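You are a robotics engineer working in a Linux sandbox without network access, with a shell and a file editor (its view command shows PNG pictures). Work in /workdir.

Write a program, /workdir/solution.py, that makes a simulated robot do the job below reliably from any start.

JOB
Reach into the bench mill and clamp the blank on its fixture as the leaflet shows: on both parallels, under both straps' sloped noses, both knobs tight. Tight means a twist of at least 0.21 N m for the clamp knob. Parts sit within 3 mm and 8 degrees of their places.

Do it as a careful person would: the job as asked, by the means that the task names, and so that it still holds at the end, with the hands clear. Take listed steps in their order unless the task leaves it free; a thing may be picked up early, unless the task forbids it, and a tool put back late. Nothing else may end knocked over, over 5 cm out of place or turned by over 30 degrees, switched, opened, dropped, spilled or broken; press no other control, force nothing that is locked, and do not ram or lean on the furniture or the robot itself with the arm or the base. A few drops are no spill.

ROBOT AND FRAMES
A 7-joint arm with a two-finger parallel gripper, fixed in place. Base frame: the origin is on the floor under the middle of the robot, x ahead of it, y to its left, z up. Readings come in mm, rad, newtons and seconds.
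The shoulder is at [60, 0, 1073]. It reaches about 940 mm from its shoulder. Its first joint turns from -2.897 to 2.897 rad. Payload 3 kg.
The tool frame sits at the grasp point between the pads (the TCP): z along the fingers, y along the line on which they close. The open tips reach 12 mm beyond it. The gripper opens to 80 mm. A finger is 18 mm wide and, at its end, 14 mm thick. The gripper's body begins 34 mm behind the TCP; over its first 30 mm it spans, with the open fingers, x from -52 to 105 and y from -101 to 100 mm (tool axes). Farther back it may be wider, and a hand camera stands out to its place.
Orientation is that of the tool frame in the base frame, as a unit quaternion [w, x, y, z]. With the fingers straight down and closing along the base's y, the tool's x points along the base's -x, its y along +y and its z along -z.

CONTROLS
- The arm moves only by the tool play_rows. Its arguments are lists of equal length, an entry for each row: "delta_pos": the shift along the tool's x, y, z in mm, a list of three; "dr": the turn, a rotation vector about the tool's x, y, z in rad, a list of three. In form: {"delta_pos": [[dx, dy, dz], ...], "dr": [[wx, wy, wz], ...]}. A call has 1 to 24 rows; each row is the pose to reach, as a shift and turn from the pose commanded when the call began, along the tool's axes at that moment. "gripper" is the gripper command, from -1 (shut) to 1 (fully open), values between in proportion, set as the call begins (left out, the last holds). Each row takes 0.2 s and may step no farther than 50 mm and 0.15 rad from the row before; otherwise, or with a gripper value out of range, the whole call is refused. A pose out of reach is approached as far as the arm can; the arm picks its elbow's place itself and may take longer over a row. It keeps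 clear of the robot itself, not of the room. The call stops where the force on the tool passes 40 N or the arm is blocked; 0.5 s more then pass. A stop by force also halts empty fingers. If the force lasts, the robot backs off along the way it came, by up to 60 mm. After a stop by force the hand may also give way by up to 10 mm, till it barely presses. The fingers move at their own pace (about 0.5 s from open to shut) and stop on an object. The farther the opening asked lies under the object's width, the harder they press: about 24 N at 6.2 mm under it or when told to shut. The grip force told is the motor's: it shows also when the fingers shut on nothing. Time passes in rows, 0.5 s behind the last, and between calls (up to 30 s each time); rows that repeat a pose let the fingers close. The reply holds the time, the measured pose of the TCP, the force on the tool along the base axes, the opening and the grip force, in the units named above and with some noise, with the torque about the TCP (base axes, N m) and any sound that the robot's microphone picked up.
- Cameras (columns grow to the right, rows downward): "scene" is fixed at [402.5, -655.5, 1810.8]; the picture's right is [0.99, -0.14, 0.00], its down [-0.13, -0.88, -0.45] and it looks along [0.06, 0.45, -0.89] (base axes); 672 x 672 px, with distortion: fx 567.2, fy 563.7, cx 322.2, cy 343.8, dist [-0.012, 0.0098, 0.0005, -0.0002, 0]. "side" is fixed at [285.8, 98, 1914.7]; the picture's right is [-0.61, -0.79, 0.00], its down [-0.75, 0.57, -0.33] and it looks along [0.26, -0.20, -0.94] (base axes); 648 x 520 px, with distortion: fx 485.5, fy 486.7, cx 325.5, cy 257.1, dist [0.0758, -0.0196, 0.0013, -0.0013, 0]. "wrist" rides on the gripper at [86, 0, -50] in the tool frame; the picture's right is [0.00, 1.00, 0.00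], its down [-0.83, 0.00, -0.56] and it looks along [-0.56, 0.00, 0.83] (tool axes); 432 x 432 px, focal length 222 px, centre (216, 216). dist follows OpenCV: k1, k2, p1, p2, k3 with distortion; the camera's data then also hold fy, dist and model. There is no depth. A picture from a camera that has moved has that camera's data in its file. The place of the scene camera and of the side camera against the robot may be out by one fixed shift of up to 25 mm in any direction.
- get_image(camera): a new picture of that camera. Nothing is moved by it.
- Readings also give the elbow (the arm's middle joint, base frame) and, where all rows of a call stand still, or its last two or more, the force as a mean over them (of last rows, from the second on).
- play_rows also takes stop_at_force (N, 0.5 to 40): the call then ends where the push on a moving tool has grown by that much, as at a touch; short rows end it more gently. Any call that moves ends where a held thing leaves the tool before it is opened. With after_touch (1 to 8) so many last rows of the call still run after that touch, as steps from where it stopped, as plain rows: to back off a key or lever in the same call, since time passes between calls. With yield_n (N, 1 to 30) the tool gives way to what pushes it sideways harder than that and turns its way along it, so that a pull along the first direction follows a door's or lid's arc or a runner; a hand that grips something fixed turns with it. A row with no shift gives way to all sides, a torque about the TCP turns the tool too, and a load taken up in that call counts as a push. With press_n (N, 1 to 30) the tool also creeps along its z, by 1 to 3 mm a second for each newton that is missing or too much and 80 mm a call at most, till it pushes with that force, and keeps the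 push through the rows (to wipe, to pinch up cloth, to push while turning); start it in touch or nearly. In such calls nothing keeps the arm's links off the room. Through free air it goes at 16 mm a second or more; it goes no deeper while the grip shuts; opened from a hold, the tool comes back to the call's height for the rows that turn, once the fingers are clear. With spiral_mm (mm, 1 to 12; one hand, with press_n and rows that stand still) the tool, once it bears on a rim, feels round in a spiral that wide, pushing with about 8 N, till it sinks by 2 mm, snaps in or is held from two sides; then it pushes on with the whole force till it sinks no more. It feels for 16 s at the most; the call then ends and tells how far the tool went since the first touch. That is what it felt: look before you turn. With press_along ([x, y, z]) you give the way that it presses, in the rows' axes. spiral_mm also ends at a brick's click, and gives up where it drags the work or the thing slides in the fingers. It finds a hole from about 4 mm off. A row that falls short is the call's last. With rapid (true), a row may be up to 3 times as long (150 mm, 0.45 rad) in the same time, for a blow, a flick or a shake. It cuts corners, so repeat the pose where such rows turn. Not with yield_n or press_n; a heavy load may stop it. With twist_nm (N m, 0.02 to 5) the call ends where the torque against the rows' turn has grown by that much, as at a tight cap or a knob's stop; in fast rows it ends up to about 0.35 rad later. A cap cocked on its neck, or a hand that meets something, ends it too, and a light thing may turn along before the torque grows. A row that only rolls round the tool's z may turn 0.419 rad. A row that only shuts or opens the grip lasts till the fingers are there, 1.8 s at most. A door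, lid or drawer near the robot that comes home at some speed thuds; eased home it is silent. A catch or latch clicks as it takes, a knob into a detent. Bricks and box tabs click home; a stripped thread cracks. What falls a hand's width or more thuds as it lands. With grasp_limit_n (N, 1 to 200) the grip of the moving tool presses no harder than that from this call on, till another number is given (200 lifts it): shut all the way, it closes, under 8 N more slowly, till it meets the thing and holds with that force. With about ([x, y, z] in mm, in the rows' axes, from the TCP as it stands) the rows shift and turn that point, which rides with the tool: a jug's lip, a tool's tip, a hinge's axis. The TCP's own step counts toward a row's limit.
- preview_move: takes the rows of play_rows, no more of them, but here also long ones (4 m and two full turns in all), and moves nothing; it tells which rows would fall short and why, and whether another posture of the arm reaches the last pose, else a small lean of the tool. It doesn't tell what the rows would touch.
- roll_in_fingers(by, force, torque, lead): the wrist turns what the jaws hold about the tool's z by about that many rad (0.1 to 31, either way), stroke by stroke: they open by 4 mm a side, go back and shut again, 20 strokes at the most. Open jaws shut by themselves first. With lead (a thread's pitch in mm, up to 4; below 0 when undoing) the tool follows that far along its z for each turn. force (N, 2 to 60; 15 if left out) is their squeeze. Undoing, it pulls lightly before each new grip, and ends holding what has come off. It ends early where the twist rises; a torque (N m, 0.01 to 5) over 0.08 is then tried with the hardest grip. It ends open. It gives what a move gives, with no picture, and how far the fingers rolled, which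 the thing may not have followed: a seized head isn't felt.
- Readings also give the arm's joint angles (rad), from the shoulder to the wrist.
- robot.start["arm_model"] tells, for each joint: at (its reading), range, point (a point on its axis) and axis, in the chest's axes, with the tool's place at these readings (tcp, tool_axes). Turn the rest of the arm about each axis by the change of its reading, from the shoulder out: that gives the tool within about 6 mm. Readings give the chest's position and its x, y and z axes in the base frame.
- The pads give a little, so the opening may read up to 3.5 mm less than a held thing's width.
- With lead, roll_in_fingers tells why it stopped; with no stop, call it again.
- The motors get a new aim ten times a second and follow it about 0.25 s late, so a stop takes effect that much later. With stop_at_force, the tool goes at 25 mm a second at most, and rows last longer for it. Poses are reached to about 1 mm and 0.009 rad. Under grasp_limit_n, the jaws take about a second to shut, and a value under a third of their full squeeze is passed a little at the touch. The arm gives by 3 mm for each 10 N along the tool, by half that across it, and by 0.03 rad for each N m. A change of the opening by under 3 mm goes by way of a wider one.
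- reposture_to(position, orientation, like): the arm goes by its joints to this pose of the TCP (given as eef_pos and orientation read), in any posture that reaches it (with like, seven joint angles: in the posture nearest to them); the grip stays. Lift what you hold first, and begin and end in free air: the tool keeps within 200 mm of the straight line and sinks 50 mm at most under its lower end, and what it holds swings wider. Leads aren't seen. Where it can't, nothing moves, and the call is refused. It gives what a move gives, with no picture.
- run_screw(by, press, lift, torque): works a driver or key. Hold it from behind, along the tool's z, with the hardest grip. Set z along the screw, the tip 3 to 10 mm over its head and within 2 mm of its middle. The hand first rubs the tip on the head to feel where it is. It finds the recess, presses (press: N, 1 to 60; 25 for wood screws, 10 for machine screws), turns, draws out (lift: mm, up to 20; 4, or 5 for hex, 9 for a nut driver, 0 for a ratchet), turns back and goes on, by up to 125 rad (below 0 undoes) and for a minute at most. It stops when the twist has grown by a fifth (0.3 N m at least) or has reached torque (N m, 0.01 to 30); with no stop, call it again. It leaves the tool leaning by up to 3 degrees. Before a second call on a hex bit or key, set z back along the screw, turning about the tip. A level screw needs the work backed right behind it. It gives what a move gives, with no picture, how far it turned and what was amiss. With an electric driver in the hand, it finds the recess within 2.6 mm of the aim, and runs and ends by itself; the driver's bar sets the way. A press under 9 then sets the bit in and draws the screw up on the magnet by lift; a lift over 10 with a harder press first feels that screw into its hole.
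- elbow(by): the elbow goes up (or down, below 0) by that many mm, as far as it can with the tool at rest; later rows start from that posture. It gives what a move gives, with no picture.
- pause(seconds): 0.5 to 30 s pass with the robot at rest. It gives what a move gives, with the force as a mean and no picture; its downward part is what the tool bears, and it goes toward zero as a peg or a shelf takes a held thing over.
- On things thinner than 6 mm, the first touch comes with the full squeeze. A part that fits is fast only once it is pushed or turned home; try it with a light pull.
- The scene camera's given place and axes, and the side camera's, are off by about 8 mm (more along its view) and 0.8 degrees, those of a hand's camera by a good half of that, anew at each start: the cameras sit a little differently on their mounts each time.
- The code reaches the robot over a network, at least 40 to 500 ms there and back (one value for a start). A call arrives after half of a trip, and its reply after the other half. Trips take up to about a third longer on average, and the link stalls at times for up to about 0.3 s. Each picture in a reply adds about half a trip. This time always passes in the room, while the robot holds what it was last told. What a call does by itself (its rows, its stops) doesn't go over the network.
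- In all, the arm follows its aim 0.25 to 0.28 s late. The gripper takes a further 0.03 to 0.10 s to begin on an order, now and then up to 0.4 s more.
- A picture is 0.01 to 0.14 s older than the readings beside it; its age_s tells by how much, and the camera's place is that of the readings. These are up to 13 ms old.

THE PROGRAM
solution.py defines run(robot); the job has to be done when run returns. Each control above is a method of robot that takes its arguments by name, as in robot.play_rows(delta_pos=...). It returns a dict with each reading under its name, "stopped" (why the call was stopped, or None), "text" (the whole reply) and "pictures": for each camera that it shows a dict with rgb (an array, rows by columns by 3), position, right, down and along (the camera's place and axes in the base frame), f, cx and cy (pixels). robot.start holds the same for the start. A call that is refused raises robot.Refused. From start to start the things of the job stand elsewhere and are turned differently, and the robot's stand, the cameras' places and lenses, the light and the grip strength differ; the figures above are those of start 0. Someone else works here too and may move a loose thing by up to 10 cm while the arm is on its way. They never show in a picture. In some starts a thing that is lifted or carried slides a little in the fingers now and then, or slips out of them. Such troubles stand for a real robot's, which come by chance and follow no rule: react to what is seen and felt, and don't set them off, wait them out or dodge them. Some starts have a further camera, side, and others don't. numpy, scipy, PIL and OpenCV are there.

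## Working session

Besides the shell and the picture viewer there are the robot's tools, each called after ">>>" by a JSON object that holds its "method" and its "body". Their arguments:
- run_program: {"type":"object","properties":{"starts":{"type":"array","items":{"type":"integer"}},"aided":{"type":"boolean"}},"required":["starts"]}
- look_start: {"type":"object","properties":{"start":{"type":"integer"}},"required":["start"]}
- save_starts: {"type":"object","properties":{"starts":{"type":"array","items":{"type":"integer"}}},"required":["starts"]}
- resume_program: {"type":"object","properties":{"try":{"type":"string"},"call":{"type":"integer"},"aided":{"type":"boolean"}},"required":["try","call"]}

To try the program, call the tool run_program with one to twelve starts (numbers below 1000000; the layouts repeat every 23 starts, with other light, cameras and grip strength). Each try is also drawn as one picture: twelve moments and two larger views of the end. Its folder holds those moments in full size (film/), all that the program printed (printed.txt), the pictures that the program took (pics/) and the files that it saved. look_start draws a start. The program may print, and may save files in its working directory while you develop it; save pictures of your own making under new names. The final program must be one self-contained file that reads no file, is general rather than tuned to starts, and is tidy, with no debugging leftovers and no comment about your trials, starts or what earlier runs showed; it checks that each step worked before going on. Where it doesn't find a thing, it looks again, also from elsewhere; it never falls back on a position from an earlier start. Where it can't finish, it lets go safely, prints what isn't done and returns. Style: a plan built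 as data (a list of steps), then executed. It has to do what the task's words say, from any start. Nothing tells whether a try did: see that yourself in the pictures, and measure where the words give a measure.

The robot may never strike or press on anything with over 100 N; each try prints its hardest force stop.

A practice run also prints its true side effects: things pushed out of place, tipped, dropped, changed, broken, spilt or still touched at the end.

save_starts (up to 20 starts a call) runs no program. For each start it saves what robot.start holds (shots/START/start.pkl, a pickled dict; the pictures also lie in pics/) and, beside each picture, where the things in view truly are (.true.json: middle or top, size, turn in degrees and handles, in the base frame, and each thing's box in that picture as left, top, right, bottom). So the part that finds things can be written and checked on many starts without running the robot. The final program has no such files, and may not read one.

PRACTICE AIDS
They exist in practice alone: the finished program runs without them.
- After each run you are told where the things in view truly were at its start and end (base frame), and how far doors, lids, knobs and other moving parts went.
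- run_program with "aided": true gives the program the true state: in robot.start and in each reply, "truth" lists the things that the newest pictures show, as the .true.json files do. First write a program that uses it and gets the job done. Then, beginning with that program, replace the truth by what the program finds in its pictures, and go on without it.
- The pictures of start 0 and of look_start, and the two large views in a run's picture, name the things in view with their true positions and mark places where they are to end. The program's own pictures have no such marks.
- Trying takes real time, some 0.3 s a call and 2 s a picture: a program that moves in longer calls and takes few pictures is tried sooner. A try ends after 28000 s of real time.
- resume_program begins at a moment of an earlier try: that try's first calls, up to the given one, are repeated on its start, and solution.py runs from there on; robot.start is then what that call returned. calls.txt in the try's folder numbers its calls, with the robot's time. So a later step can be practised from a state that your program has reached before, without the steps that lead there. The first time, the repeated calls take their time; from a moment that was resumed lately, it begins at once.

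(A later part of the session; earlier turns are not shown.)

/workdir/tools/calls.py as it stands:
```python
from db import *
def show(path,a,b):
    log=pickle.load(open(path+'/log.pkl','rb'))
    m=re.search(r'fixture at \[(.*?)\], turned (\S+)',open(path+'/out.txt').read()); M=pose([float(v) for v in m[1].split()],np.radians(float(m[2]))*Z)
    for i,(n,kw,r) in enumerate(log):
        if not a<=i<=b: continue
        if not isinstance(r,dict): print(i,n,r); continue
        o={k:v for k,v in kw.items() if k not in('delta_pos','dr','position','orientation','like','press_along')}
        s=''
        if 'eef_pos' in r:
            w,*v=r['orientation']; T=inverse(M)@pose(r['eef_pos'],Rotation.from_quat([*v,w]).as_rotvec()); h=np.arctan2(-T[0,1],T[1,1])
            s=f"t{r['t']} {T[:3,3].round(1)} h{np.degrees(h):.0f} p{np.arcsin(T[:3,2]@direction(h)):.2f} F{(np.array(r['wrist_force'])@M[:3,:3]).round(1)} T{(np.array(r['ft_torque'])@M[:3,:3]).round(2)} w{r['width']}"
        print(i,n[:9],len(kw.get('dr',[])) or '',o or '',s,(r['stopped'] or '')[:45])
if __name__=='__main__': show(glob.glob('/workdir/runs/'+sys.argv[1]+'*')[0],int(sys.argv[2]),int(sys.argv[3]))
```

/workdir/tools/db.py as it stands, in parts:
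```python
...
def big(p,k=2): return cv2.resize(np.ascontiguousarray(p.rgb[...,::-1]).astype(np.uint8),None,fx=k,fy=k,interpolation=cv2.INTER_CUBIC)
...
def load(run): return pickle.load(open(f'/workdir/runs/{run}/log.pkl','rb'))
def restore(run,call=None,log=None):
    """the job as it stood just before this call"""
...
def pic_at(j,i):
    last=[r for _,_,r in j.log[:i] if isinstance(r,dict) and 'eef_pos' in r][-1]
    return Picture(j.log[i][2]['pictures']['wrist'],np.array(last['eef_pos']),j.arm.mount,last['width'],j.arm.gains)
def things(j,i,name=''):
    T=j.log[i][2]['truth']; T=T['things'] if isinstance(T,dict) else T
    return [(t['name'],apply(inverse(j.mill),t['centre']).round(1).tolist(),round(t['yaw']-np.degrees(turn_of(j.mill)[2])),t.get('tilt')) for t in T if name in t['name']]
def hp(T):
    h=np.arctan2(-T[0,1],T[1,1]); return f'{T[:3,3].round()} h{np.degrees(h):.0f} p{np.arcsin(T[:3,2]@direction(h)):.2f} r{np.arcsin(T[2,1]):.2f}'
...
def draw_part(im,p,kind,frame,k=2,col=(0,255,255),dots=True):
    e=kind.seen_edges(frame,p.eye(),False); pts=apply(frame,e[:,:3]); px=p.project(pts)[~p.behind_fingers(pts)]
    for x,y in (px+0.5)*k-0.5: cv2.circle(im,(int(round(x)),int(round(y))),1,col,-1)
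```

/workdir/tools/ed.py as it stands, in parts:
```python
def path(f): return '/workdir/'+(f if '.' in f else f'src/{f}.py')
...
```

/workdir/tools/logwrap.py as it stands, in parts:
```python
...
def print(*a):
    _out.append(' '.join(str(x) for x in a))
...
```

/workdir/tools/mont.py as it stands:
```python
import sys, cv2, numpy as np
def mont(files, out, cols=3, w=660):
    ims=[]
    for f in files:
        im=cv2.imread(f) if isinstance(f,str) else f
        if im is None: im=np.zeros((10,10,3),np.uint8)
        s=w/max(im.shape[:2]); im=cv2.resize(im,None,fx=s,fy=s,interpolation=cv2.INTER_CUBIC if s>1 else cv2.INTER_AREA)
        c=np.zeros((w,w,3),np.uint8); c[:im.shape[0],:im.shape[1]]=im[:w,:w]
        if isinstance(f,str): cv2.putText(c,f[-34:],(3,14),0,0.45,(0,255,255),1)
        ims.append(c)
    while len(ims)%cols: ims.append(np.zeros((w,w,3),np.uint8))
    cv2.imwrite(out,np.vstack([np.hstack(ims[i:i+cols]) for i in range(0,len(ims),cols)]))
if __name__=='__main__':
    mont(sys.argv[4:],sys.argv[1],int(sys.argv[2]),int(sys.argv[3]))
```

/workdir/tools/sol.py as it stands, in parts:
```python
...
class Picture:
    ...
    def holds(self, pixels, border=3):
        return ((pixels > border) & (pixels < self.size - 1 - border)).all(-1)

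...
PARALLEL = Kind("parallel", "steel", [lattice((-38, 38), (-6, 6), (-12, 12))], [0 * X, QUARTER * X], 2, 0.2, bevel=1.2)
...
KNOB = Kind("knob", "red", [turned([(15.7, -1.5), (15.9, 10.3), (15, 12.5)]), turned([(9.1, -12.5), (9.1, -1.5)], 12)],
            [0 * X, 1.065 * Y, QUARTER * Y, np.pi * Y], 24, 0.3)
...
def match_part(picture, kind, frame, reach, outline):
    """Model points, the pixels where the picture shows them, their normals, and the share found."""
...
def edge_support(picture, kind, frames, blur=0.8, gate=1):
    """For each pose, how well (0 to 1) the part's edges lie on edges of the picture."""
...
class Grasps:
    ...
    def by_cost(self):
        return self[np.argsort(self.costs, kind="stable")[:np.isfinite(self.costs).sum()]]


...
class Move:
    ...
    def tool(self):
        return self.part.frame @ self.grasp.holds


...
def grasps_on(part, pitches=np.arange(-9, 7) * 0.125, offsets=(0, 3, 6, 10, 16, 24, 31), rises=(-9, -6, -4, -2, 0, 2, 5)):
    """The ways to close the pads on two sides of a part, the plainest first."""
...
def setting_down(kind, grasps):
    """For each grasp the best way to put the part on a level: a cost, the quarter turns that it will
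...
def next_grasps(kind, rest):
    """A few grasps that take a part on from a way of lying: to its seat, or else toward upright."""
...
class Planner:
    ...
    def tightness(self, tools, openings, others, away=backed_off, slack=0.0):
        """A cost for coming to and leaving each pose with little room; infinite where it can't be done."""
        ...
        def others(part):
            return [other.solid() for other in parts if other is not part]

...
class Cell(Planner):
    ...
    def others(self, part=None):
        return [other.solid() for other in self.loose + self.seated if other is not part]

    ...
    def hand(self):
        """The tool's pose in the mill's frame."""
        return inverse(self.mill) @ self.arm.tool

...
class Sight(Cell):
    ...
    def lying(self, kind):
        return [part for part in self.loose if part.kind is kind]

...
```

View /workdir/view/leaf.png

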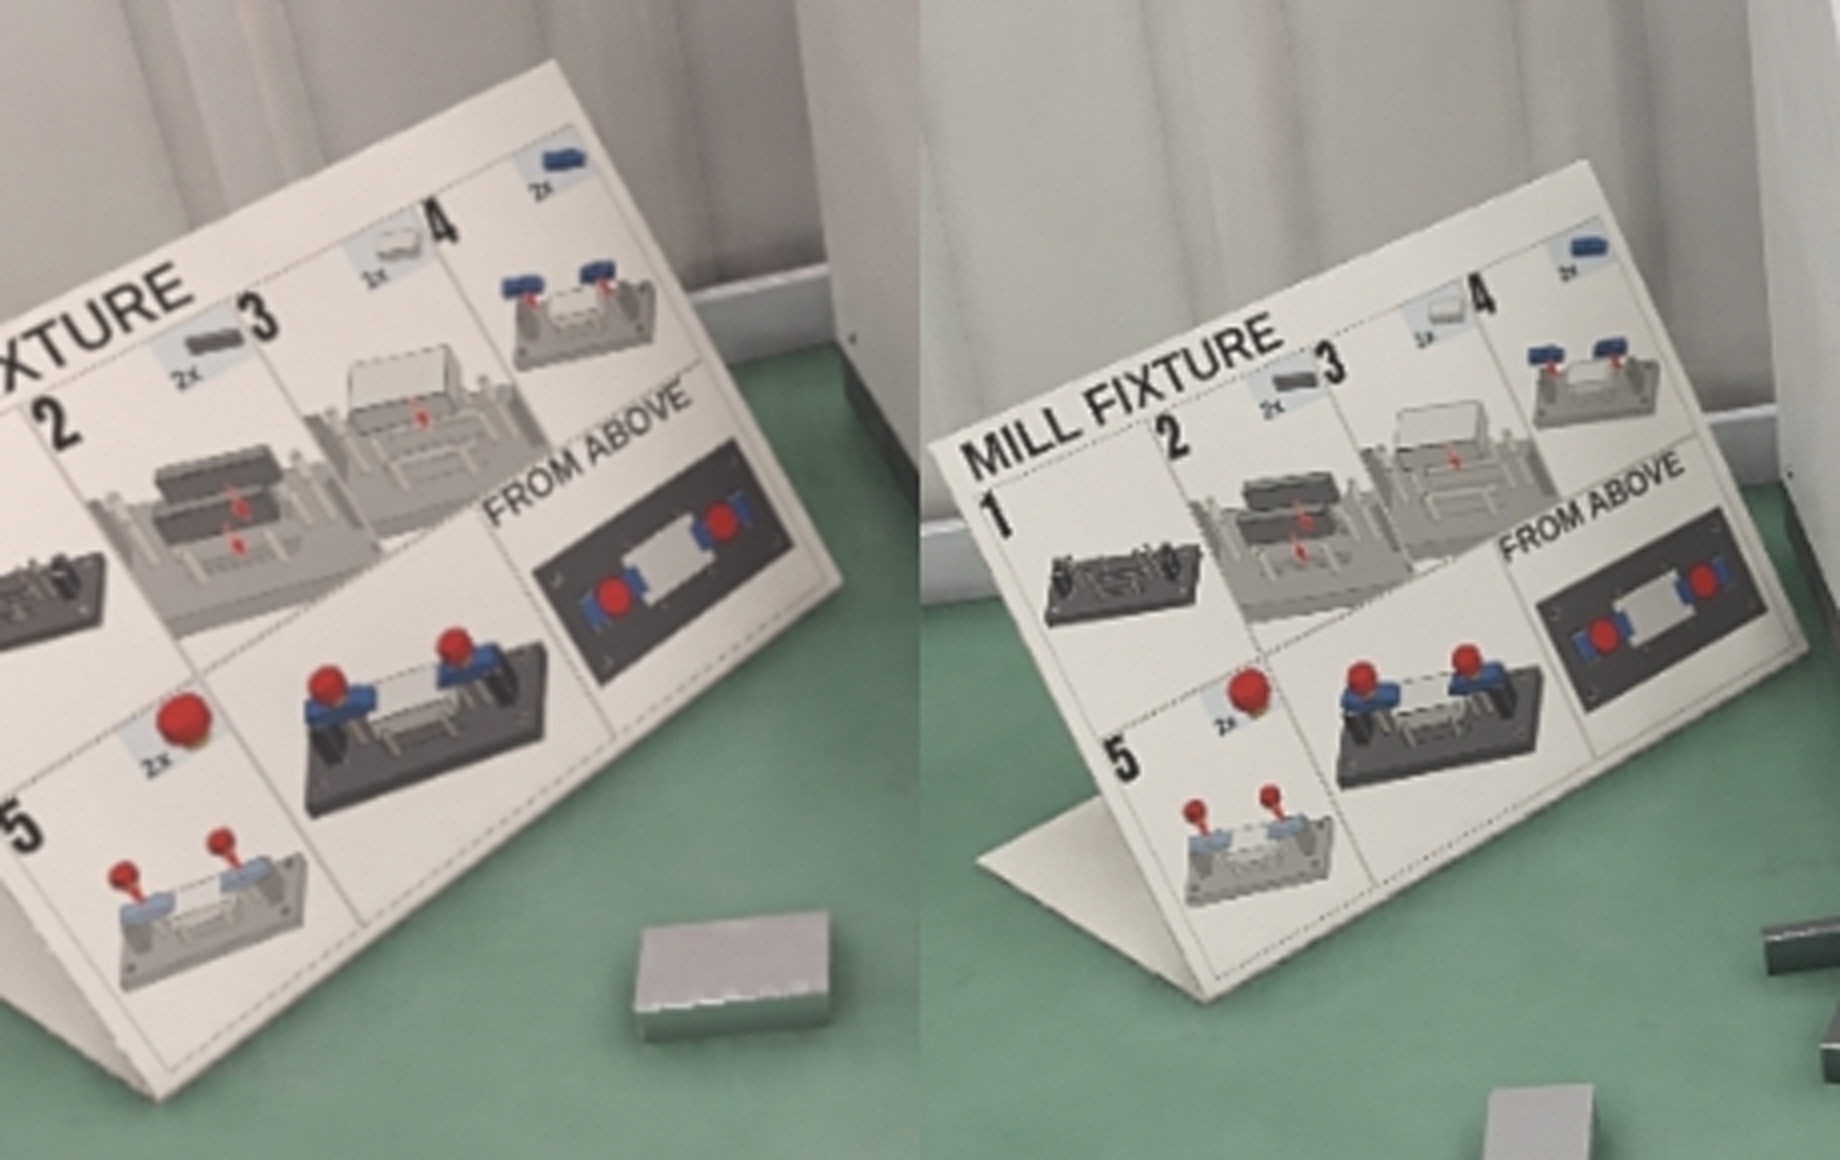

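```bash
cd /workdir/tools; export OMP_NUM_THREADS=1 OPENBLAS_NUM_THREADS=1; cat > /tmp/k1.py <<'E'
from db import *
run='021_start82'; log=load(run)
call=[i for i,l in enumerate(log) if isinstance(l[2],dict) and l[2].get('t',0)>=750.3][0]
j=restore(run,call+1,log)
part=j.lying(KNOB)[0]; print(part.frame.round(2))
g=grasps_on(part); c,l,p=setting_down(KNOB,g)
print(len(g),[(k,(l==k).sum()) for k in (0,1,2)])
ok=(l==0)&np.isfinite(c)
print('lacking0 finite',ok.sum())
gg=replace(g,costs=g.costs+c)[ok].by_cost()
t=j.tightness(part.frame@gg.holds,gg.openings,j.others(part))
for i in range(min(len(gg),25)): print(hp(part.frame@gg.holds[i]),gg.widths[i],gg.pads[i].round(2),gg.costs[i].round(1),t[i])
print(np.isfinite(t).sum())
for r in KNOB.rests[1:]:
    ng=next_grasps(KNOB,r); c,l,p=setting_down(KNOB,ng); print(len(ng),l,c.round(1),[hp(r@h) for h in ng.holds])
E
PYTHONPATH=$PYTHONPATH:. timeout 300 python3 /tmp/k1.py; cat t_sim.py; cat t_fall.py | head -60
```

```text
[[   0.      0.5     0.87   40.  ]
 [   0.01    0.87   -0.5  -400.  ]
 [  -1.      0.01    0.    -84.1 ]
 [   0.      0.      0.      1.  ]]
3640 [(0, np.int64(910)), (1, np.int64(2730)), (2, np.int64(0))]
lacking0 finite 910
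[  45. -403.  -77.] h150 p0.63 r0.00 32.0 0.38 20.0 inf
[  45. -403.  -77.] h150 p0.50 r0.00 32.0 0.43 20.2 inf
[  45. -403.  -77.] h150 p0.38 r0.00 32.0 0.43 20.4 inf
[  49. -405.  -77.] h150 p0.63 r0.00 32.0 0.4 20.5 inf
[  45. -403.  -77.] h150 p0.75 r0.00 32.0 0.38 20.9 inf
[  43. -401.  -77.] h150 p0.50 r0.00 32.0 0.36 21.0 inf
[  43. -401.  -77.] h150 p0.38 r0.00 32.0 0.4 21.2 inf
[  45. -403.  -74.] h150 p0.63 r0.00 32.0 0.31 21.6 inf
[  49. -405.  -77.] h150 p0.50 r0.00 32.0 0.36 21.7 inf
[  49. -405.  -77.] h150 p0.75 r0.00 32.0 0.38 21.9 inf
[  43. -401.  -77.] h150 p0.63 r0.00 32.0 0.31 21.9 inf
[  49. -405.  -77.] h150 p0.38 r0.00 32.0 0.4 21.9 inf
[  45. -403.  -77.] h150 p0.63 r0.00 32.0 0.38 22.0 inf
[  45. -403.  -77.] h150 p0.50 r0.00 32.0 0.43 22.2 inf
[  45. -403.  -77.] h150 p0.38 r0.00 32.0 0.43 22.4 inf
[  49. -405.  -77.] h150 p0.63 r0.00 32.0 0.4 22.5 inf
[  44. -405.  -77.] h150 p0.63 r-0.26 32.0 0.38 22.5 inf
[  46. -401.  -77.] h150 p0.63 r0.27 32.0 0.38 22.6 inf
[  49. -405.  -77.] h150 p0.25 r0.00 32.0 0.38 22.6 inf
[  44. -405.  -77.] h150 p0.50 r-0.26 32.0 0.43 22.7 inf
[  46. -401.  -77.] h150 p0.50 r0.27 32.0 0.43 22.8 inf
[  45. -403.  -74.] h150 p0.50 r0.00 32.0 0.31 22.8 inf
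[  45. -403.  -77.] h150 p0.75 r0.00 32.0 0.38 22.9 inf
[  43. -401.  -77.] h150 p0.75 r0.00 32.0 0.33 22.9 inf
[  44. -405.  -77.] h150 p0.37 r-0.26 32.0 0.43 22.9 inf
0
6 [0. 0. 0. 0. 0. 0.] [4.3 2.9 2.5 4.3 2.5 2.9] ['[ 3.  0. 25.] h-180 p0.00 r0.00', '[ 3.  0. 25.] h-180 p0.13 r0.00', '[ 3.  0. 25.] h-180 p0.25 r0.00', '[ 6.  0. 25.] h-180 p0.00 r0.00', '[ 6.  0. 25.] h-180 p0.25 r0.00', '[ 6.  0. 25.] h-180 p0.13 r0.00']
6 [0. 0. 0. 0. 0. 0.] [3.  5.5 6.9 3.  5.5 8. ] ['[ 6.  0. 23.] h-180 p0.63 r0.00', '[ 6.  0. 23.] h-180 p0.50 r0.00', '[ 6.  0. 23.] h-180 p0.38 r0.00', '[10.  0. 23.] h-180 p0.63 r0.00', '[ 3.  0. 23.] h-180 p0.50 r0.00', '[ 3.  0. 23.] h-180 p0.38 r0.00']
6 [1. 1. 1. 1. 1. 1.] [105.5 105.5 105.5 105.5 105.5 105.5] ['[ 0.  0. 19.] h-180 p0.50 r0.00', '[-0. -0. 19.] h165 p0.50 r-0.00', '[-0.  0. 19.] h15 p0.50 r-0.00', '[ 0.  0. 19.] h0 p0.50 r-0.00', '[-0. -0. 19.] h-15 p0.50 r0.00', '[-0.  0. 19.] h-165 p0.50 r0.00']
from t_plan import *
def dsc(m):
    T=m.part.frame@m.grasp.holds; h=np.arctan2(-T[0,1],T[1,1])
    return f'h{np.degrees(h):.0f} p{np.arcsin(T[:3,2]@direction(h)):.2f} r{np.arcsin(T[2,1]):.1f} w{m.grasp.openings:.0f}'+(f' SLACK{m.slack:.1f}' if m.slack else '')
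def simulate(pl,parts):
    out=''; seated=[]; ok=True
    for kind in KINDS:
        seats=list(SEATS[kind]); n=0
        while seats:
            n+=1; t=time.time()
            m=next(pl.moves([p for p in parts if p.kind is kind],seats,parts+seated),None)
            if m is None or n>9:
                out+=f'!!{kind.name} {[p.centre[:2].round().tolist() for p in parts if p.kind is kind]} '; ok=False
                parts=[p for p in parts if p.kind is not kind]; seated+=[Part(kind,s) for s in seats]; break
            if m.way=='seat':
                out+=f'{kind.name[0]}{m.cost:.0f} '; parts.remove(m.part); seated.append(Part(kind,m.goal)); seats=[s for s in seats if np.linalg.norm(s[:3,3]-m.goal[:3,3])>1]
            else:
                out+=f'[{m.way[0]}{m.cost:.0f} {m.part.centre[0]:.0f},{m.part.centre[1]:.0f}>{m.goal[0,3]:.0f},{m.goal[1,3]:.0f} {dsc(m)}]'; m.part.frame=m.goal
    return out,ok
def one(s):
    pl,parts=setup(s); t=time.time()
    out,ok=simulate(pl,parts)
    return f'{s}: {out}{time.time()-t:.0f}s'
if __name__=='__main__':
    from multiprocessing import Pool
    for r in Pool(2).imap(one,eval(sys.argv[1])): print(r,flush=True)
from t_drop import *
import time
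def clues_of(c):
    k=c['kind']; out=[]
    for p,b in zip(c['new'],c['ref']):
        e=changes(p,b,c['mill'][2,3]-20) if k.colour=='steel' else p.likeness[k.colour]
        out.append((p,2*e-1))
    return out
def err(c,F):
    return (F[:3,3]-c['truth'][1]).round(1),round(np.degrees(np.arccos(abs(F[2,2]) if c['kind'].colour=='steel' else F[2,2]))),c['truth'][3],round((np.degrees(np.arctan2(F[1,0],F[0,0]))-c['truth'][2]+90)%180-90)
def one(n):
    c=case(n); t=time.time(); k=c['kind']
    r=find_fallen(clues_of(c),c['mill'],k,((-140,-194,-48),(220,195,90)),MILL_BODY[:2]+MILL_BODY[4:6]+FIXTURE_BODY[:2])
    if r[0] is None: return f'{n} none',None
    P,pics=r; s=f'{n} {k.name} '
    pics=c['close']+pics[:2]
    P=pin_down(pics,c['mill'],P); F=c['mill']@P.frame
    s+=f' | {P.share:.2f} {err(c,P.frame)} {time.time()-t:.0f}s'
    pickle.dump((KINDS.index(k),P.frame),open(f'/tmp/found{n}.pkl','wb'))
    p=pics[0]; im=big(p,1.5); draw_part(im,p,k,F,1.5); u=(1.5*p.project(F[:3,3])).clip(0,640).astype(int)
    return s,np.pad(im,((130,130),(130,130),(0,0)))[u[1]:u[1]+260,u[0]:u[0]+260]
if __name__=='__main__':
    from multiprocessing import Pool
    ims=[]
    for s,im in Pool(2).imap(one,eval(sys.argv[1])): print(s.replace('array',''),flush=True); ims+=[im] if im is not None else []
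    ims+=[0*ims[0]]*(-len(ims)%5); cv2.imwrite('/workdir/view/a.png',np.vstack([np.hstack(ims[i:i+5]) for i in range(0,len(ims),5)]))
```

```bash
cd /workdir; for f in runs/01[5-9]_*/out.txt runs/02*/out.txt; do grep -v -E '^   #' $f | awk -v r=$(basename $(dirname $f)) '/^(seat|carry|drag|done|stopped)/{if(s)print s; s=""} /^(seat|carry) parallel.* w 76/{s=r" "$1" "$3$4$5" c"$(NF-4)} s&&/^   (refined|brought|seen)/{s=s" "substr($1,1,1)$NF} s&&/^   (spiral|LOST|NOT|not|gripped)/{s=s" "$1} END{if(s)print s}'; done | cut -c1-170
```

```text
016_start28 seat [-59.259.-88.] c25 not
016_start28 seat [-58.257.-88.] c26 not
016_start28 seat [-58.257.-88.] c25 not
016_start28 seat [-58.257.-88.] c26 not
016_start28 seat [-58.258.-88.] c25 not
016_start28 seat [-58.257.-88.] c26 not
016_start28 seat [-58.257.-88.] c25 not
016_start28 seat [-58.257.-88.] c26 not
016_start28 seat [-58.257.-88.] c25 not
016_start28 seat [-58.257.-88.] c26 not
016_start28 seat [-58.257.-88.] c26 not
016_start28 seat [-58.257.-88.] c25 not
016_start33 carry [-80.321.-94.] c32 r0.87 gripped b0.7
016_start42 seat [-48.287.-88.] c21 r0.83 gripped
017_start54 carry [-132.236.-94.] c53 r0.7 gripped b0.5
017_start62 seat [-168.134.-88.] c23 r0.77 gripped LOST
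017_start62 seat [-175.134.-88.] c24 r0.71 gripped b0.42 s0.57
017_start62 carry [-167.251.-94.] c127 r0.8
017_start62 carry [-172.363.-94.] c44 r0.62 gripped b0.71
018_start47 carry [-161.119.-88.] c52 r0.74 gripped b0.67
018_start47 carry [-116.-364.-94.] c42 not
018_start47 carry [-113.-361.-94.] c42 not
018_start47 carry [-113.-362.-94.] c44 not
018_start47 carry [-113.-362.-94.] c44 not
018_start47 carry [-112.-363.-94.] c44 not
018_start47 carry [-40.-319. c43 r0.7 gripped b0.5
018_start47 carry [-113.-361.-94.] c45 not
018_start47 carry [-21.-324. c50 r0.67 gripped b0.47
018_start47 carry [-117.-366.-94.] c42 not
018_start47 carry [-118.-343.-94.] c48 not
018_start47 carry [-121.-342.-94.] c48 not
018_start47 carry [-120.-343.-94.] c48 not
018_start47 carry [-118.-346.-94.] c48 not
018_start50 carry [124.290.-88.] c27 r0.74
018_start50 carry [124.289.-88.] c31 r0.66 gripped b0.82
018_start50 carry [-163.169.-88.] c40 r0.7
018_start50 carry [-163.169.-88.] c40 r0.7 gripped b0.64
018_start51 seat [-58.258.-88.] c35 r0.67 gripped b0.49 spiral s0.67
018_start53 seat [-89.271.-88.] c32 r0.59 gripped b0.53 spiral s0.7
020_start61 seat [-132.253.-88.] c31 r0.37 gripped b0.49 spiral b0.71
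020_start61 seat [-132.253.-88.] c30 r0.29 gripped b0.57 spiral b0.61
020_start61 seat [-132.254.-88.] c35 not
020_start61 seat [-133.254.-88.] c28 r0.83 gripped b0.82 spiral s0.72
020_start63 seat [-153.226.-88.] c22 r0.55 gripped b0.51 s0.78
020_start63 seat [5.291. c22 r0.46 gripped b0.59 s0.69
020_start64 seat [4.283. c28 r0.64 gripped b0.57 spiral s0.69
020_start65 seat [-49.288.-88.] c28 r0.64 gripped b0.51 s0.71
020_start65 carry [-148.422.-94.] c44 r0.72 gripped b0.59
020_start66 seat [-116.285.-88.] c29 r0.54 gripped b0.49 s0.7
020_start70 carry [-160.119.-88.] c53 r0.69 gripped b0.42
020_start70 carry [-160.-281.-94.] c47 r0.66 gripped b0.53
020_start70 carry [-80.-400. c42 r0.53 gripped b0.63
020_start72 carry [-118.355.-94.] c44 r0.72 gripped b0.51
020_start72 carry [-115.326.-94.] c44 r0.79 gripped b0.66
020_start72 carry [-106.304.-94.] c47 r0.89 gripped b0.75
020_start73 carry [123.289.-88.] c26 r0.55
020_start73 carry [124.289.-88.] c31 r0.59 gripped b0.7
020_start73 carry [-163.170.-88.] c39 r0.61 gripped b0.57
021_start74 seat [-59.257.-88.] c34 r0.75 gripped b0.8 spiral s0.63
021_start76 seat [-88.271.-88.] c36 r0.43
021_start76 seat [-88.271.-88.] c35 r0.57 gripped LOST s0.7 NOT
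021_start77 carry [-153.238.-94.] c50 r0.7 gripped b0.41
021_start79 carry [-100.358.-94.] c44 r0.49 gripped LOST
021_start79 carry [-83.344.-94.] c46 r0.59
021_start79 carry [-83.345.-94.] c48 r0.57 gripped LOST
021_start79 carry [-76.364.-94.] c43 r0.64 gripped b0.64
021_start82 carry [-40.360.-94.] c49 r0.76 gripped b0.66
021_start84 seat [-131.253.-88.] c35 r0.3 gripped b0.47 spiral b0.42
021_start84 carry [16.300. c55 r0.75 gripped b0.67
021_start85 seat [-168.134.-88.] c23 r0.84 gripped LOST
021_start85 seat [-169.132.-88.] c23 r0.76 gripped LOST s0.63 NOT
021_start85 carry [-113.112.-42.] c45 r0.63 gripped b0.43
021_start85 carry [-156.317.-94.] c49 r0.63 gripped b0.67
021_start85 seat [-89.241.-88.] c29 r0.75 gripped b0.72 s0.68
```

```bash
cd /workdir; grep -v -E '^   #' runs/021_start84/out.txt | sed -n 1,45p | cut -c1-150
```

```text
fixture at [438.3 509.1 839.8], turned 45.1 degrees, from 7 views
done: the fixture found
done: the parts looked for
seat parallel [-131.  253.  -88.] [-17.   0.   5.] 35 w 76.0 t 62.0
   refined [-0.6 -0.1  0. ] [-0.  -0.   0.2] 0.3
   gripped 75.7 37.7
   brought 75.7 [ 0.   4.6 -1.2] [19.5 -0.1  0. ] 0.47
   lowered [-0.1  0.2  5.3] [ 0.1 -0.1 -0.2] [0.4, -0.2, -0.5]
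   spiral [-0.8  1.7  5.2] [-0.1 -0.1  1.3] [-1.2, 0.0, 0.5]
a move with a parallel was given up: no free way for the arm
   brought 75.7 [-0.  -0.9  0. ] [-0.9  0.  -0. ] 0.42
   lowered [ 0.4  0.2 -1.6] [0.  0.  0.2] [-0.9, 0.2, -1.2]
drag parallel [-125.  248.  -88.] [-72. 308. -88.] 53 w 0.0 t 140.2
   refined [0.4 0.  0. ] [ 0.  -0.  -0.8] 0.36
   touched [-0.  -0.1 -0.5] [ 0.  -0.1 -0.2]
   dragged [28.1 31.4  0. ] [0.4, -1.8, 8.7]
   dragged [53.5 60.   0. ] [0.3, -0.9, 5.5]
seat parallel [-74. 305. -88.] [17.  0.  5.] 7 w 12.0 t 168.4
   refined [-0.6  0.3  0. ] [-0.   0.  -2.2] 0.5
   gripped 11.9 38.1
   brought 11.9 [-0.1  0.  -0. ] [-0.   0.4  0. ] 0.71
   lowered [0.2 0.5 0.3] [ 0.1  0.3 -0.2] [0.9, 0.0, -1.0]
   alikes [0.55, 0.58, 0.67, 0.67]
   seen [0.6 0.1 0.4] [-3.8 -0.   0. ] 0.67
drag parallel [ 87. 249. -88.] [ -7. 323. -88.] 72 w 0.0 t 228.7
   refined [ 0.9 -1.7  0. ] [ 0. -0.  2.] 0.45
   touched [ 0.5  0.3 -0.2] [-0.2 -0.  -0.1]
drag parallel [ 81. 254. -94.] [ 15. 299. -94.] 57 w 0.0 t 258.7
   refined [-0.3  0.  -0.4] [-0.  -0.4 -0. ] 0.7
   touched [ 0.3  0.5 -0.1] [ 0.1 -0.   0.2]
   dragged [-32.8  24.5   0. ] [2.6, 0.6, 8.8]
   dragged [-63.1  45.7  -0.1] [3.0, 0.1, 6.6]
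carry parallel [ 16. 300. -94.] [  0. 320. -87.] 55 w 76.0 t 279.9
   refined [-0.  -0.   0.7] [-0.   0.3  0. ] 0.75
   gripped 75.5 37.2
   brought 75.5 [0.  0.  1.9] [ 1.3 -0.   0. ] 0.67
   lowered [-0.8  0.1  1.4] [ 0.4  0.1 -0.2] [-0.1, 0.3, -0.9]
carry parallel [ -3. 321. -88.] [-80. 320. -88.] 14 w 12.0 t 328.1
   refined [-0.5 -0.7  0. ] [ 0.  -0.  -0.1] 0.67
   gripped 11.9 38.2
   brought 11.9 [ 0.8  0.  -0.9] [ 0.  -1.2 -0. ] 0.91
   lowered [ 0.5 -0.4 -0.4] [ 0.  -0.3  0. ] [0.2, -0.4, 0.1]
seat parallel [-79. 320. -88.] [-17.   0.   5.] 5 w 12.0 t 363.3
   refined [-0. -0.  0.] [ 0.  -0.  -0.1] 0.71
   gripped 11.8 38.2
```

```bash
cd /workdir/tools; export OMP_NUM_THREADS=1 OPENBLAS_NUM_THREADS=1; python3 calls.py 021_start84 40 75 | cut -c1-190; cat pic.py
```

```text
40 play_rows 7  t81.5 [-150.7  268.8   -8.3] h138 p-0.62 F[ 0.3 -0.3 -2.2] T[-0.04  0.02  0.01] w75.7 
41 play_rows 7  t85.8 [-103.3  270.2   89.7] h126 p0.00 F[ 0.1 -0.7 -2.6] T[ 0.    0.01 -0.02] w75.7 
42 reposture   t87.5 [-105.4  269.4   89.2] h126 p0.00 F[-0.4 -0.2 -2.6] T[-0.01  0.    0.04] w75.7 
43 play_rows 8  t90.1 [-104.3  129.9  210.2] h114 p-0.00 F[ 0.6 -0.  -2. ] T[-0.01  0.01 -0.04] w75.7 
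44 play_rows 17  t94.4 [-21.9  -1.2  66.3] h180 p-0.62 F[-0.9 -0.2 -1.4] T[ 0.01 -0.04  0.02] w75.7 
45 reposture   t96.3 [-20.4  -0.4  66. ] h180 p-0.62 F[ 0.6  0.2 -1.6] T[-0.01  0.02  0.03] w75.7 
46 get_image  {'camera': 'wrist'}  
47 play_rows 4  t99.2 [-20.3  -0.2  59.5] h180 p-0.96 F[ 0.1  0.2 -2.4] T[0.01 0.01 0.03] w75.7 
48 play_rows 8 {'stop_at_force': 4.0} t101.8 [-20.2  -0.4  29.1] h180 p-0.96 F[ 0.   0.3 -2. ] T[-0.02  0.01  0.01] w75.7 
49 play_rows 11 {'stop_at_force': 4.0} t103.7 [-20.9  -0.2  24.2] h180 p-0.96 F[ 0.1 -0.4 -0.5] T[-0.01 -0.04 -0.01] w75.7 stopped in row 5: the force on the tool chang
50 play_rows 3 {'press_n': 10, 'spiral_mm': 3} t110.3 [-22.4  -0.9  24.1] h-179 p-0.97 F[-0.8  0.9  0.5] T[-0.04  0.01 -0.04] w75.7 stopped in row 3: it sank and bears again, or
51 play_rows 5  t112.2 [-21.8  -1.   67. ] h-179 p-0.97 F[ 0.5  0.1 -1.6] T[-0.   -0.03  0.03] w75.7 
52 play_rows 23  t118.5 [-104.6   -0.6   89.9] h37 p-0.00 F[ 0.7  0.4 -1.1] T[ 0.06  0.03 -0.01] w75.7 
53 reposture   t120.4 [-104.7   -0.7   90.1] h37 p-0.00 F[ 0.4 -0.4 -0.6] T[-0.01 -0.04 -0.02] w75.7 
54 play_rows 11  t123.7 [-148.7  256.6   90.6] h63 p-0.00 F[ 0.4  1.1 -1.3] T[0.01 0.05 0.02] w75.7 
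55 reposture   t125.2 [-149.9  255.    89.8] h63 p-0.00 F[ 0.5 -0.5 -2. ] T[ 0.01 -0.04  0.  ] w75.7 
56 play_rows 14  t128.9 [-133.6  255.4  -28.3] h138 p-0.97 F[ 0.4 -0.3 -2.2] T[-0.01  0.01  0.02] w75.7 
57 reposture   t130.5 [-134.5  255.3  -29.3] h138 p-0.97 F[ 0.1  0.6 -1.9] T[0.01 0.01 0.  ] w75.7 
58 get_image  {'camera': 'wrist'}  
59 play_rows 3  t133.0 [-133.6  256.1  -56.2] h138 p-0.95 F[-0.1  0.5 -1.3] T[ 0.02  0.01 -0.01] w75.7 
60 play_rows 4 {'stop_at_force': 4.0} t134.8 [-134.2  255.9  -70.7] h138 p-0.95 F[ 0.3 -0.3 -0.4] T[ 0.02  0.02 -0.01] w75.7 
61 play_rows 14 {'stop_at_force': 4.0} t136.8 [-134.5  256.3  -75.7] h138 p-0.95 F[-0.5  0.8 -1.2] T[ 0.01 -0.02  0.02] w75.7 stopped in row 6: the force on the tool chang
62 play_rows 3 {'gripper': 1.0} t138.5 [-134.5  256.3  -75.7] h138 p-0.95 F[-0.1  0.   0.7] T[ 0.01 -0.01 -0.01] w79.9 
63 play_rows 4  t140.2 [-157.7  276.   -13.3] h138 p-0.95 F[ 0.2 -0.2 -0.6] T[-0.02  0.02 -0.05] w79.9 
64 get_image  {'camera': 'wrist'}  
65 play_rows 3 {'gripper': -1.0} t148.2 [-157.7  276.   -13.5] h138 p-0.95 F[-0.1 -0.4  0.6] T[ 0.01  0.01 -0.01] w0.1 
66 play_rows 11  t151.3 [-120.2  265.8    6.2] h75 p-0.57 F[ 0.2 -0.1  0.2] T[-0.01  0.02 -0.01] w0.1 
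67 reposture   t152.7 [-121.   266.2    5.7] h75 p-0.57 F[0.1 0.1 0.1] T[ 0.06 -0.    0.  ] w0.1 
68 get_image  {'camera': 'wrist'}  
69 play_rows 3  t155.8 [-124.6  252.8  -42.7] h74 p-0.57 F[-0.4  0.4  0.1] T[-0.01  0.    0.01] w0.1 
70 play_rows 2  t157.1 [-124.7  247.1  -55.7] h74 p-0.57 F[ 0.2 -0.2  0.1] T[ 0.01  0.02 -0.03] w0.1 
71 play_rows 9 {'stop_at_force': 2} t159.3 [-125.1  247.9  -60.6] h74 p-0.57 F[-0.3  0.3  0.6] T[-0.01 -0.01 -0.02] w0.1 stopped in row 6: the force on the tool chang
72 play_rows 11 {'press_n': 8.0} t162.4 [-97.  279.3 -60.6] h74 p-0.57 F[-1.  -1.6  8.7] T[-0.06  0.03  0.01] w0.1 
73 play_rows 10 {'press_n': 8.0} t165.3 [-71.5 307.9 -60.6] h74 p-0.57 F[-0.4 -0.8  5.5] T[0.01 0.01 0.  ] w0.1 
74 play_rows 2  t166.6 [-71.8 306.4 -55.8] h74 p-0.57 F[-0.3  0.3 -1.2] T[ 0.01 -0.02  0.  ] w0.1 
75 play_rows 4  t168.4 [-68.7 321.6   1.4] h74 p-0.57 F[-0.5  0.1  0.7] T[-0.02 -0.01 -0.02] w0.1 
"""pic.py out cols width run:call ... : montage of the wrist pictures taken at (or last before) these calls"""
import sys,pickle,cv2,numpy as np
from mont import mont
logs={};ims=[]
for a in sys.argv[4:]:
    if ':' in a: run,c=a.split(':')
    else: c=a
    log=logs.setdefault(run,None) or pickle.load(open(f'/workdir/runs/{run}/log.pkl','rb')); logs={run:log}
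    i=int(c) if int(c)>=0 else len(log)+int(c)
    while not(log[i][0]=='get_image'): i-=1
    im=np.ascontiguousarray(list(log[i][2]['pictures'].values())[0]['rgb'][...,2::-1]); cv2.putText(im,f'{run}:{i}',(3,12),0,.4,(0,255,255)); ims.append(im)
mont(ims,'/workdir/view/'+sys.argv[1],int(sys.argv[2]),int(sys.argv[3]))
```

```bash
cd /workdir/tools; export OMP_NUM_THREADS=1 OPENBLAS_NUM_THREADS=1; cat > /tmp/v.py <<'E'
from db import *
run='021_start84'; log=load(run)
gi=[i for i,l in enumerate(log) if l[0]=='get_image']
print(gi[10:22])
ims=[]
for c in [i for i in gi if 28<i<69][-5:]+[max(i for i in gi if i<40)]:
    j=restore(run,c+1,log); p=pic_at(j,c); im=big(p,1.4)
    for part in j.loose:
        if part.kind is PARALLEL: draw_part(im,p,PARALLEL,j.mill@part.frame,1.4)
    cv2.putText(im,str(c),(3,14),0,.5,(0,255,255)); ims.append(im)
cv2.imwrite('/workdir/view/a.png',np.vstack([np.hstack(ims[:3]),np.hstack(ims[3:])]))
E
PYTHONPATH=$PYTHONPATH:. timeout 300 python3 /tmp/v.py
```

```text
[27, 30, 33, 36, 46, 58, 64, 68, 76, 82, 92, 98]
```

View /workdir/view/a.png

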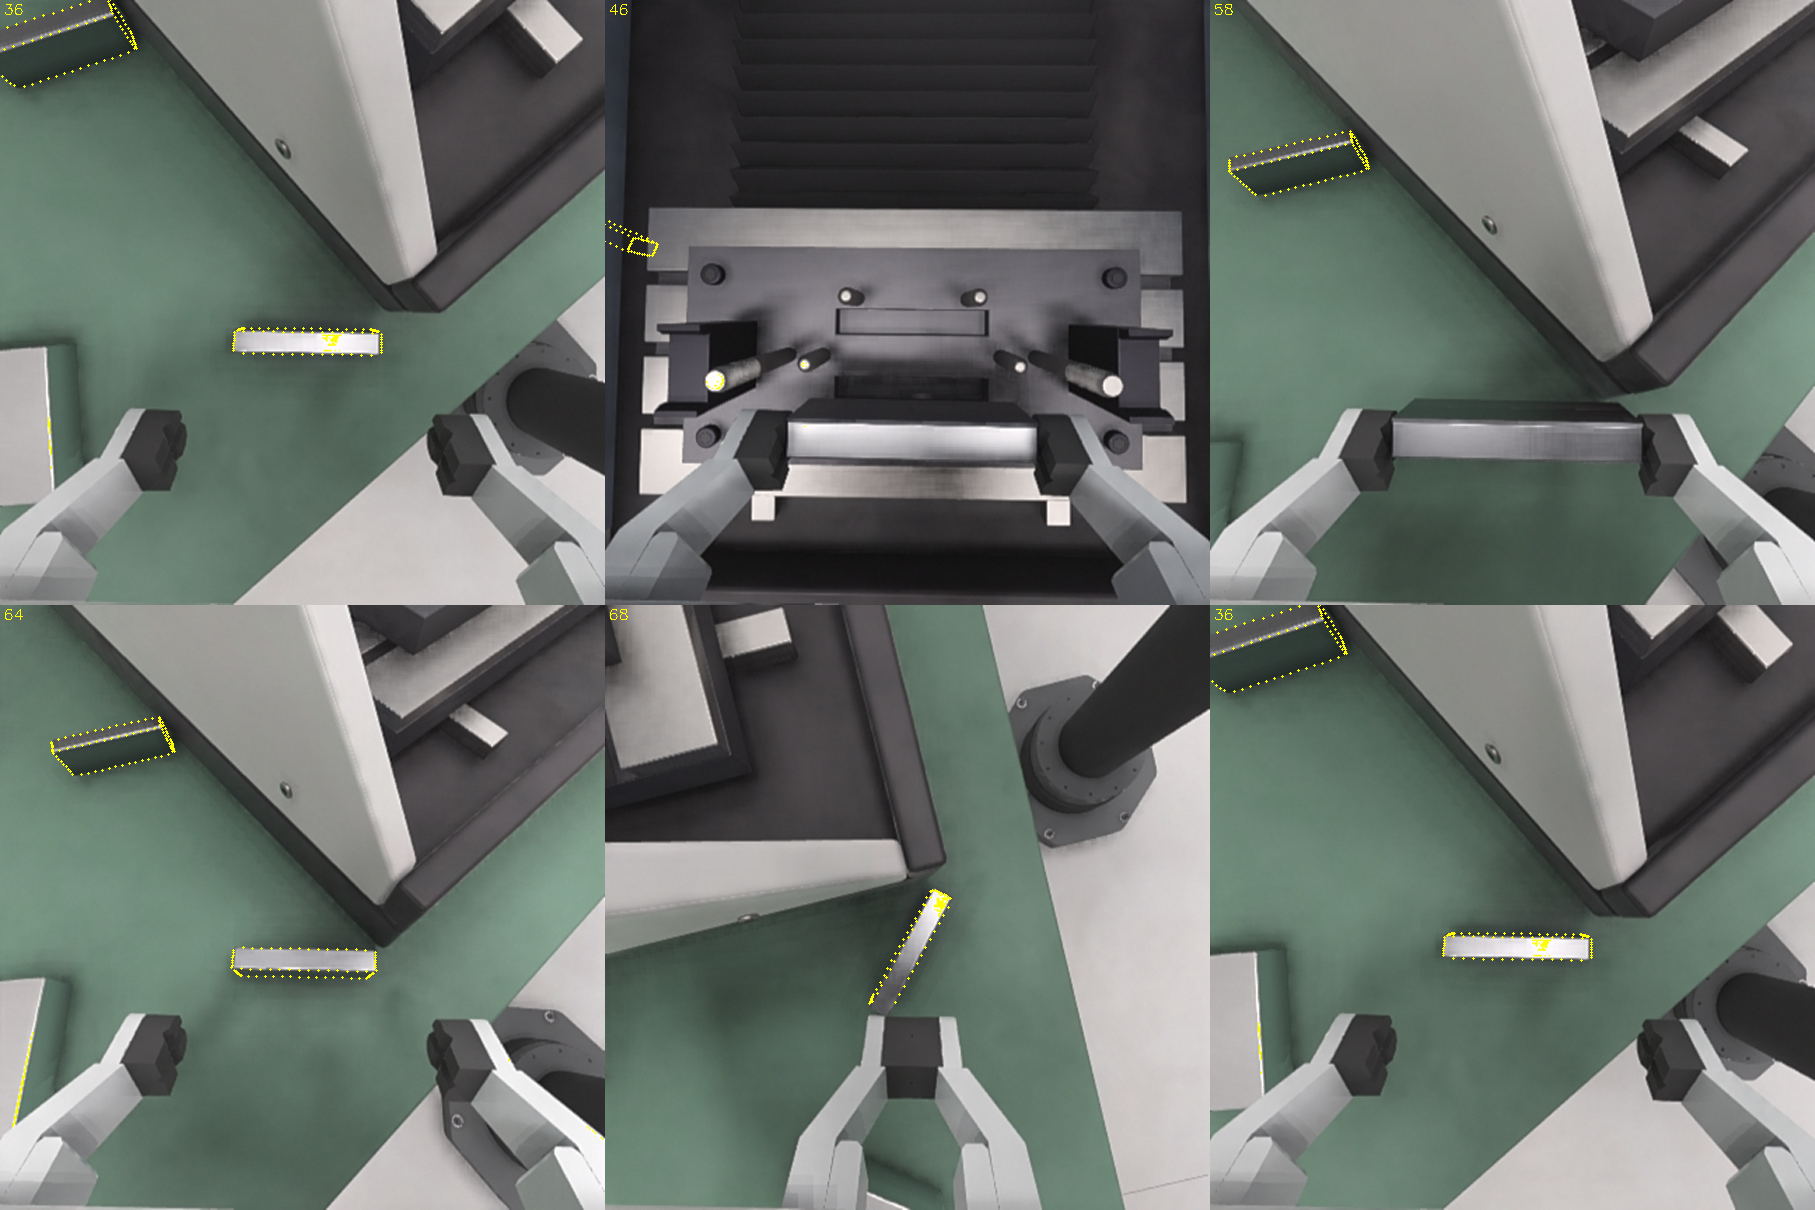

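```bash
cd /workdir/tools; export OMP_NUM_THREADS=1 OPENBLAS_NUM_THREADS=1; cat > /tmp/v.py <<'E'
from db import *
import glob,os
for d in sorted(glob.glob('/workdir/runs/02[01]_*')):
    run=os.path.basename(d); t=open(d+'/out.txt').read()
    if ' w 76.0' not in t: continue
    log=load(run); st=pickle.load(open(d+'/states.pkl','rb')); last=None
    for i,l in enumerate(log):
        if isinstance(l[2],dict) and 'width' in l[2]: last=l[2]
        if l[0]=='get_image' and 73<last['width']<77 and len(st[i]['load']):
            j=restore(run,i,log); j2=restore(run,i+1,log)
            def tilt(j):
                A=np.c_[PARALLEL.points,np.ones(len(PARALLEL.points))]; M=np.linalg.lstsq(A,j.load,rcond=None)[0].T
                F=j.hand@np.vstack([M,[0,0,0,1]]); return F[:3,3],np.degrees(np.arccos(abs(F[2,2]).clip(0,1)))
            a,b=tilt(j),tilt(j2)
            T=min(things(j,i,'parallel'),key=lambda t:np.linalg.norm(a[0]-t[1]))
            print(run,i,hp(j.hand)[-12:],'prior',(a[0]-T[1]).round(1),round(a[1]),'fit',(b[0]-T[1]).round(1),round(b[1]),'true',T[3])
E
PYTHONPATH=$PYTHONPATH:. timeout 550 python3 /tmp/v.py
```

```text
020_start61 44 p-0.63 r0.00 prior [-1.4  0.4  3.6] 0 fit [-5.   0.4  0.1] 17 true 1
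020_start61 56 -0.92 r-0.00 prior [-3.2  3.4 -0.7] 0 fit [-0.2  0.7 -0.5] 12 true 13
020_start61 80 p-0.62 r0.00 prior [-0.5  0.2  0.4] 0 fit [-5.6  0.2  0.3] 19 true 0
020_start61 92 p-0.97 r0.00 prior [-2.6  2.4 -2.4] 0 fit [ 0.2 -0.1 -1. ] 14 true 14
020_start61 131 p0.25 r-0.00 prior [-0.9 -0.3  0.1] 0 fit [-1.2 -0.3  0.2] 1 true 0
020_start63 47 p-0.25 r0.00 prior [-0.3 -0.   1.5] 0 fit [ 0.3 -0.   1.6] 1 true 0
020_start63 71 p-0.25 r0.00 prior [ 0.4 -0.4  3.1] 0 fit [ 0.3 -0.4  0.9] 0 true 1
020_start64 51  p0.25 r0.00 prior [-0.5  0.4 -0.7] 0 fit [-1.1  0.5 -0.8] 0 true 0
020_start65 57 p-0.37 r0.00 prior [-0.6  0.6 -0.3] 0 fit [-0.3  0.6 -0.4] 1 true 0
020_start65 82 p-1.00 r0.01 prior [ 0.2 -0.1  0.9] 11 fit [ 0.1 -0.1 -1.2] 11 true 11
020_start66 47 -0.50 r-0.00 prior [ 0.  -0.4  0.6] 0 fit [ 0.2 -0.4  0.5] 2 true 0
020_start70 46 p-0.38 r0.01 prior [ 1.  -0.4 -1.1] 0 fit [ 1.  -0.4 -1.1] 0 true 0
020_start70 123 -0.93 r-0.00 prior [-0.6  0.6  0.3] 8 fit [-0.6  0.6 -1.8] 8 true 8
020_start70 166 p-0.94 r0.00 prior [ 0.7 -0.3  1.1] 8 fit [ 0.7 -0.2 -1.2] 8 true 172
020_start72 58 p-0.94 r0.00 prior [ 0.8  0.2 -0.3] 8 fit [ 0.7  0.2 -1.8] 7 true 172
020_start72 102 p-0.99 r0.04 prior [ 0.4  0.4 -0.5] 12 fit [ 0.1  0.3 -0.9] 10 true 12
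020_start72 170 p-1.00 r0.00 prior [ 0.1 -0.6  1.5] 11 fit [-0.1 -0.5 -0.3] 10 true 11
020_start73 48 p0.12 r-0.00 prior [-0.2  1.  -0.6] 0 fit [-0.4  1.2 -0.2] 3 true 0
020_start73 98 -0.25 r-0.00 prior [-0.   0.4  1.7] 0 fit [0.3 0.2 0.6] 3 true 2
021_start74 79 p0.62 r-0.00 prior [ 0.1 -0.1  0.8] 0 fit [ 0.1 -0.1  0.5] 0 true 0
021_start77 193 -0.94 r-0.01 prior [-0.   0.3  0.9] 7 fit [ 0.7 -0.1 -1.6] 6 true 8
021_start79 160 p-0.94 r0.00 prior [0.1 0.  0. ] 8 fit [ 0.1 -0.  -2. ] 7 true 7
021_start82 116 p-0.94 r0.01 prior [ 0.2 -0.3  2.9] 8 fit [ 0.2 -0.3  0.1] 7 true 8
021_start84 46 -0.62 r-0.00 prior [-1.  -0.6 -0.4] 0 fit [-5.6 -0.5 -1.6] 20 true 0
021_start84 58 -0.97 r-0.00 prior [-3.2  3.6 -2.4] 0 fit [-2.5  3.  -2.4] 1 true 20
021_start84 139 -1.00 r-0.00 prior [ 0.3 -0.1  0.1] 11 fit [-0.1 -0.1 -1.8] 10 true 11
021_start85 112 p-0.31 r0.00 prior [ 1.4 -0.6  1.2] 0 fit [-1.6  1.1  2.1] 5 true 46
021_start85 131  p0.56 r0.00 prior [-0.8 -0.5 -0.6] 8 fit [-0.8 -0.5 -0.6] 8 true 172
021_start85 193  p0.38 r0.00 prior [-1.4 -0.7  1.4] 0 fit [-0.5 -0.7  1. ] 3 true 0
```

```bash
cd /workdir/tools; export OMP_NUM_THREADS=1 OPENBLAS_NUM_THREADS=1; cat > /tmp/v.py <<'E'
from db import *
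ims=[]
for run,i in (('021_start84',46),('021_start84',58),('020_start61',80)):
    log=load(run); row=[]
    for c in (i,i+1):
        j=restore(run,c,log); p=pic_at(j,i)
        A=np.c_[PARALLEL.points,np.ones(len(PARALLEL.points))]; M=np.vstack([np.linalg.lstsq(A,j.load,rcond=None)[0].T,[0,0,0,1]])
        F=p.tool@M; im=cv2.resize(np.ascontiguousarray(p.rgb[...,::-1]).clip(0,255).astype(np.uint8),None,fx=4,fy=4,interpolation=cv2.INTER_CUBIC)
        im=(255*(im/255.)**.6).astype(np.uint8)
        draw_part(im,p,PARALLEL,F,4); row.append(im[1050:1400,430:1330]); print(run,c,edge_support(p,PARALLEL,F[None]),match_part(p,PARALLEL,F,1.5,False)[3])
    ims.append(np.hstack(row))
cv2.imwrite('/workdir/view/a.png',np.vstack(ims))
E
PYTHONPATH=$PYTHONPATH:. timeout 550 python3 /tmp/v.py
```

```text
021_start84 46 [0.54] 0.10526315789473684
021_start84 47 [0.85] 0.47368421052631576
021_start84 58 [0.59] 0.35526315789473684
021_start84 59 [0.7] 0.42105263157894735
020_start61 80 [0.49] 0.25
020_start61 81 [0.81] 0.5681818181818182
```

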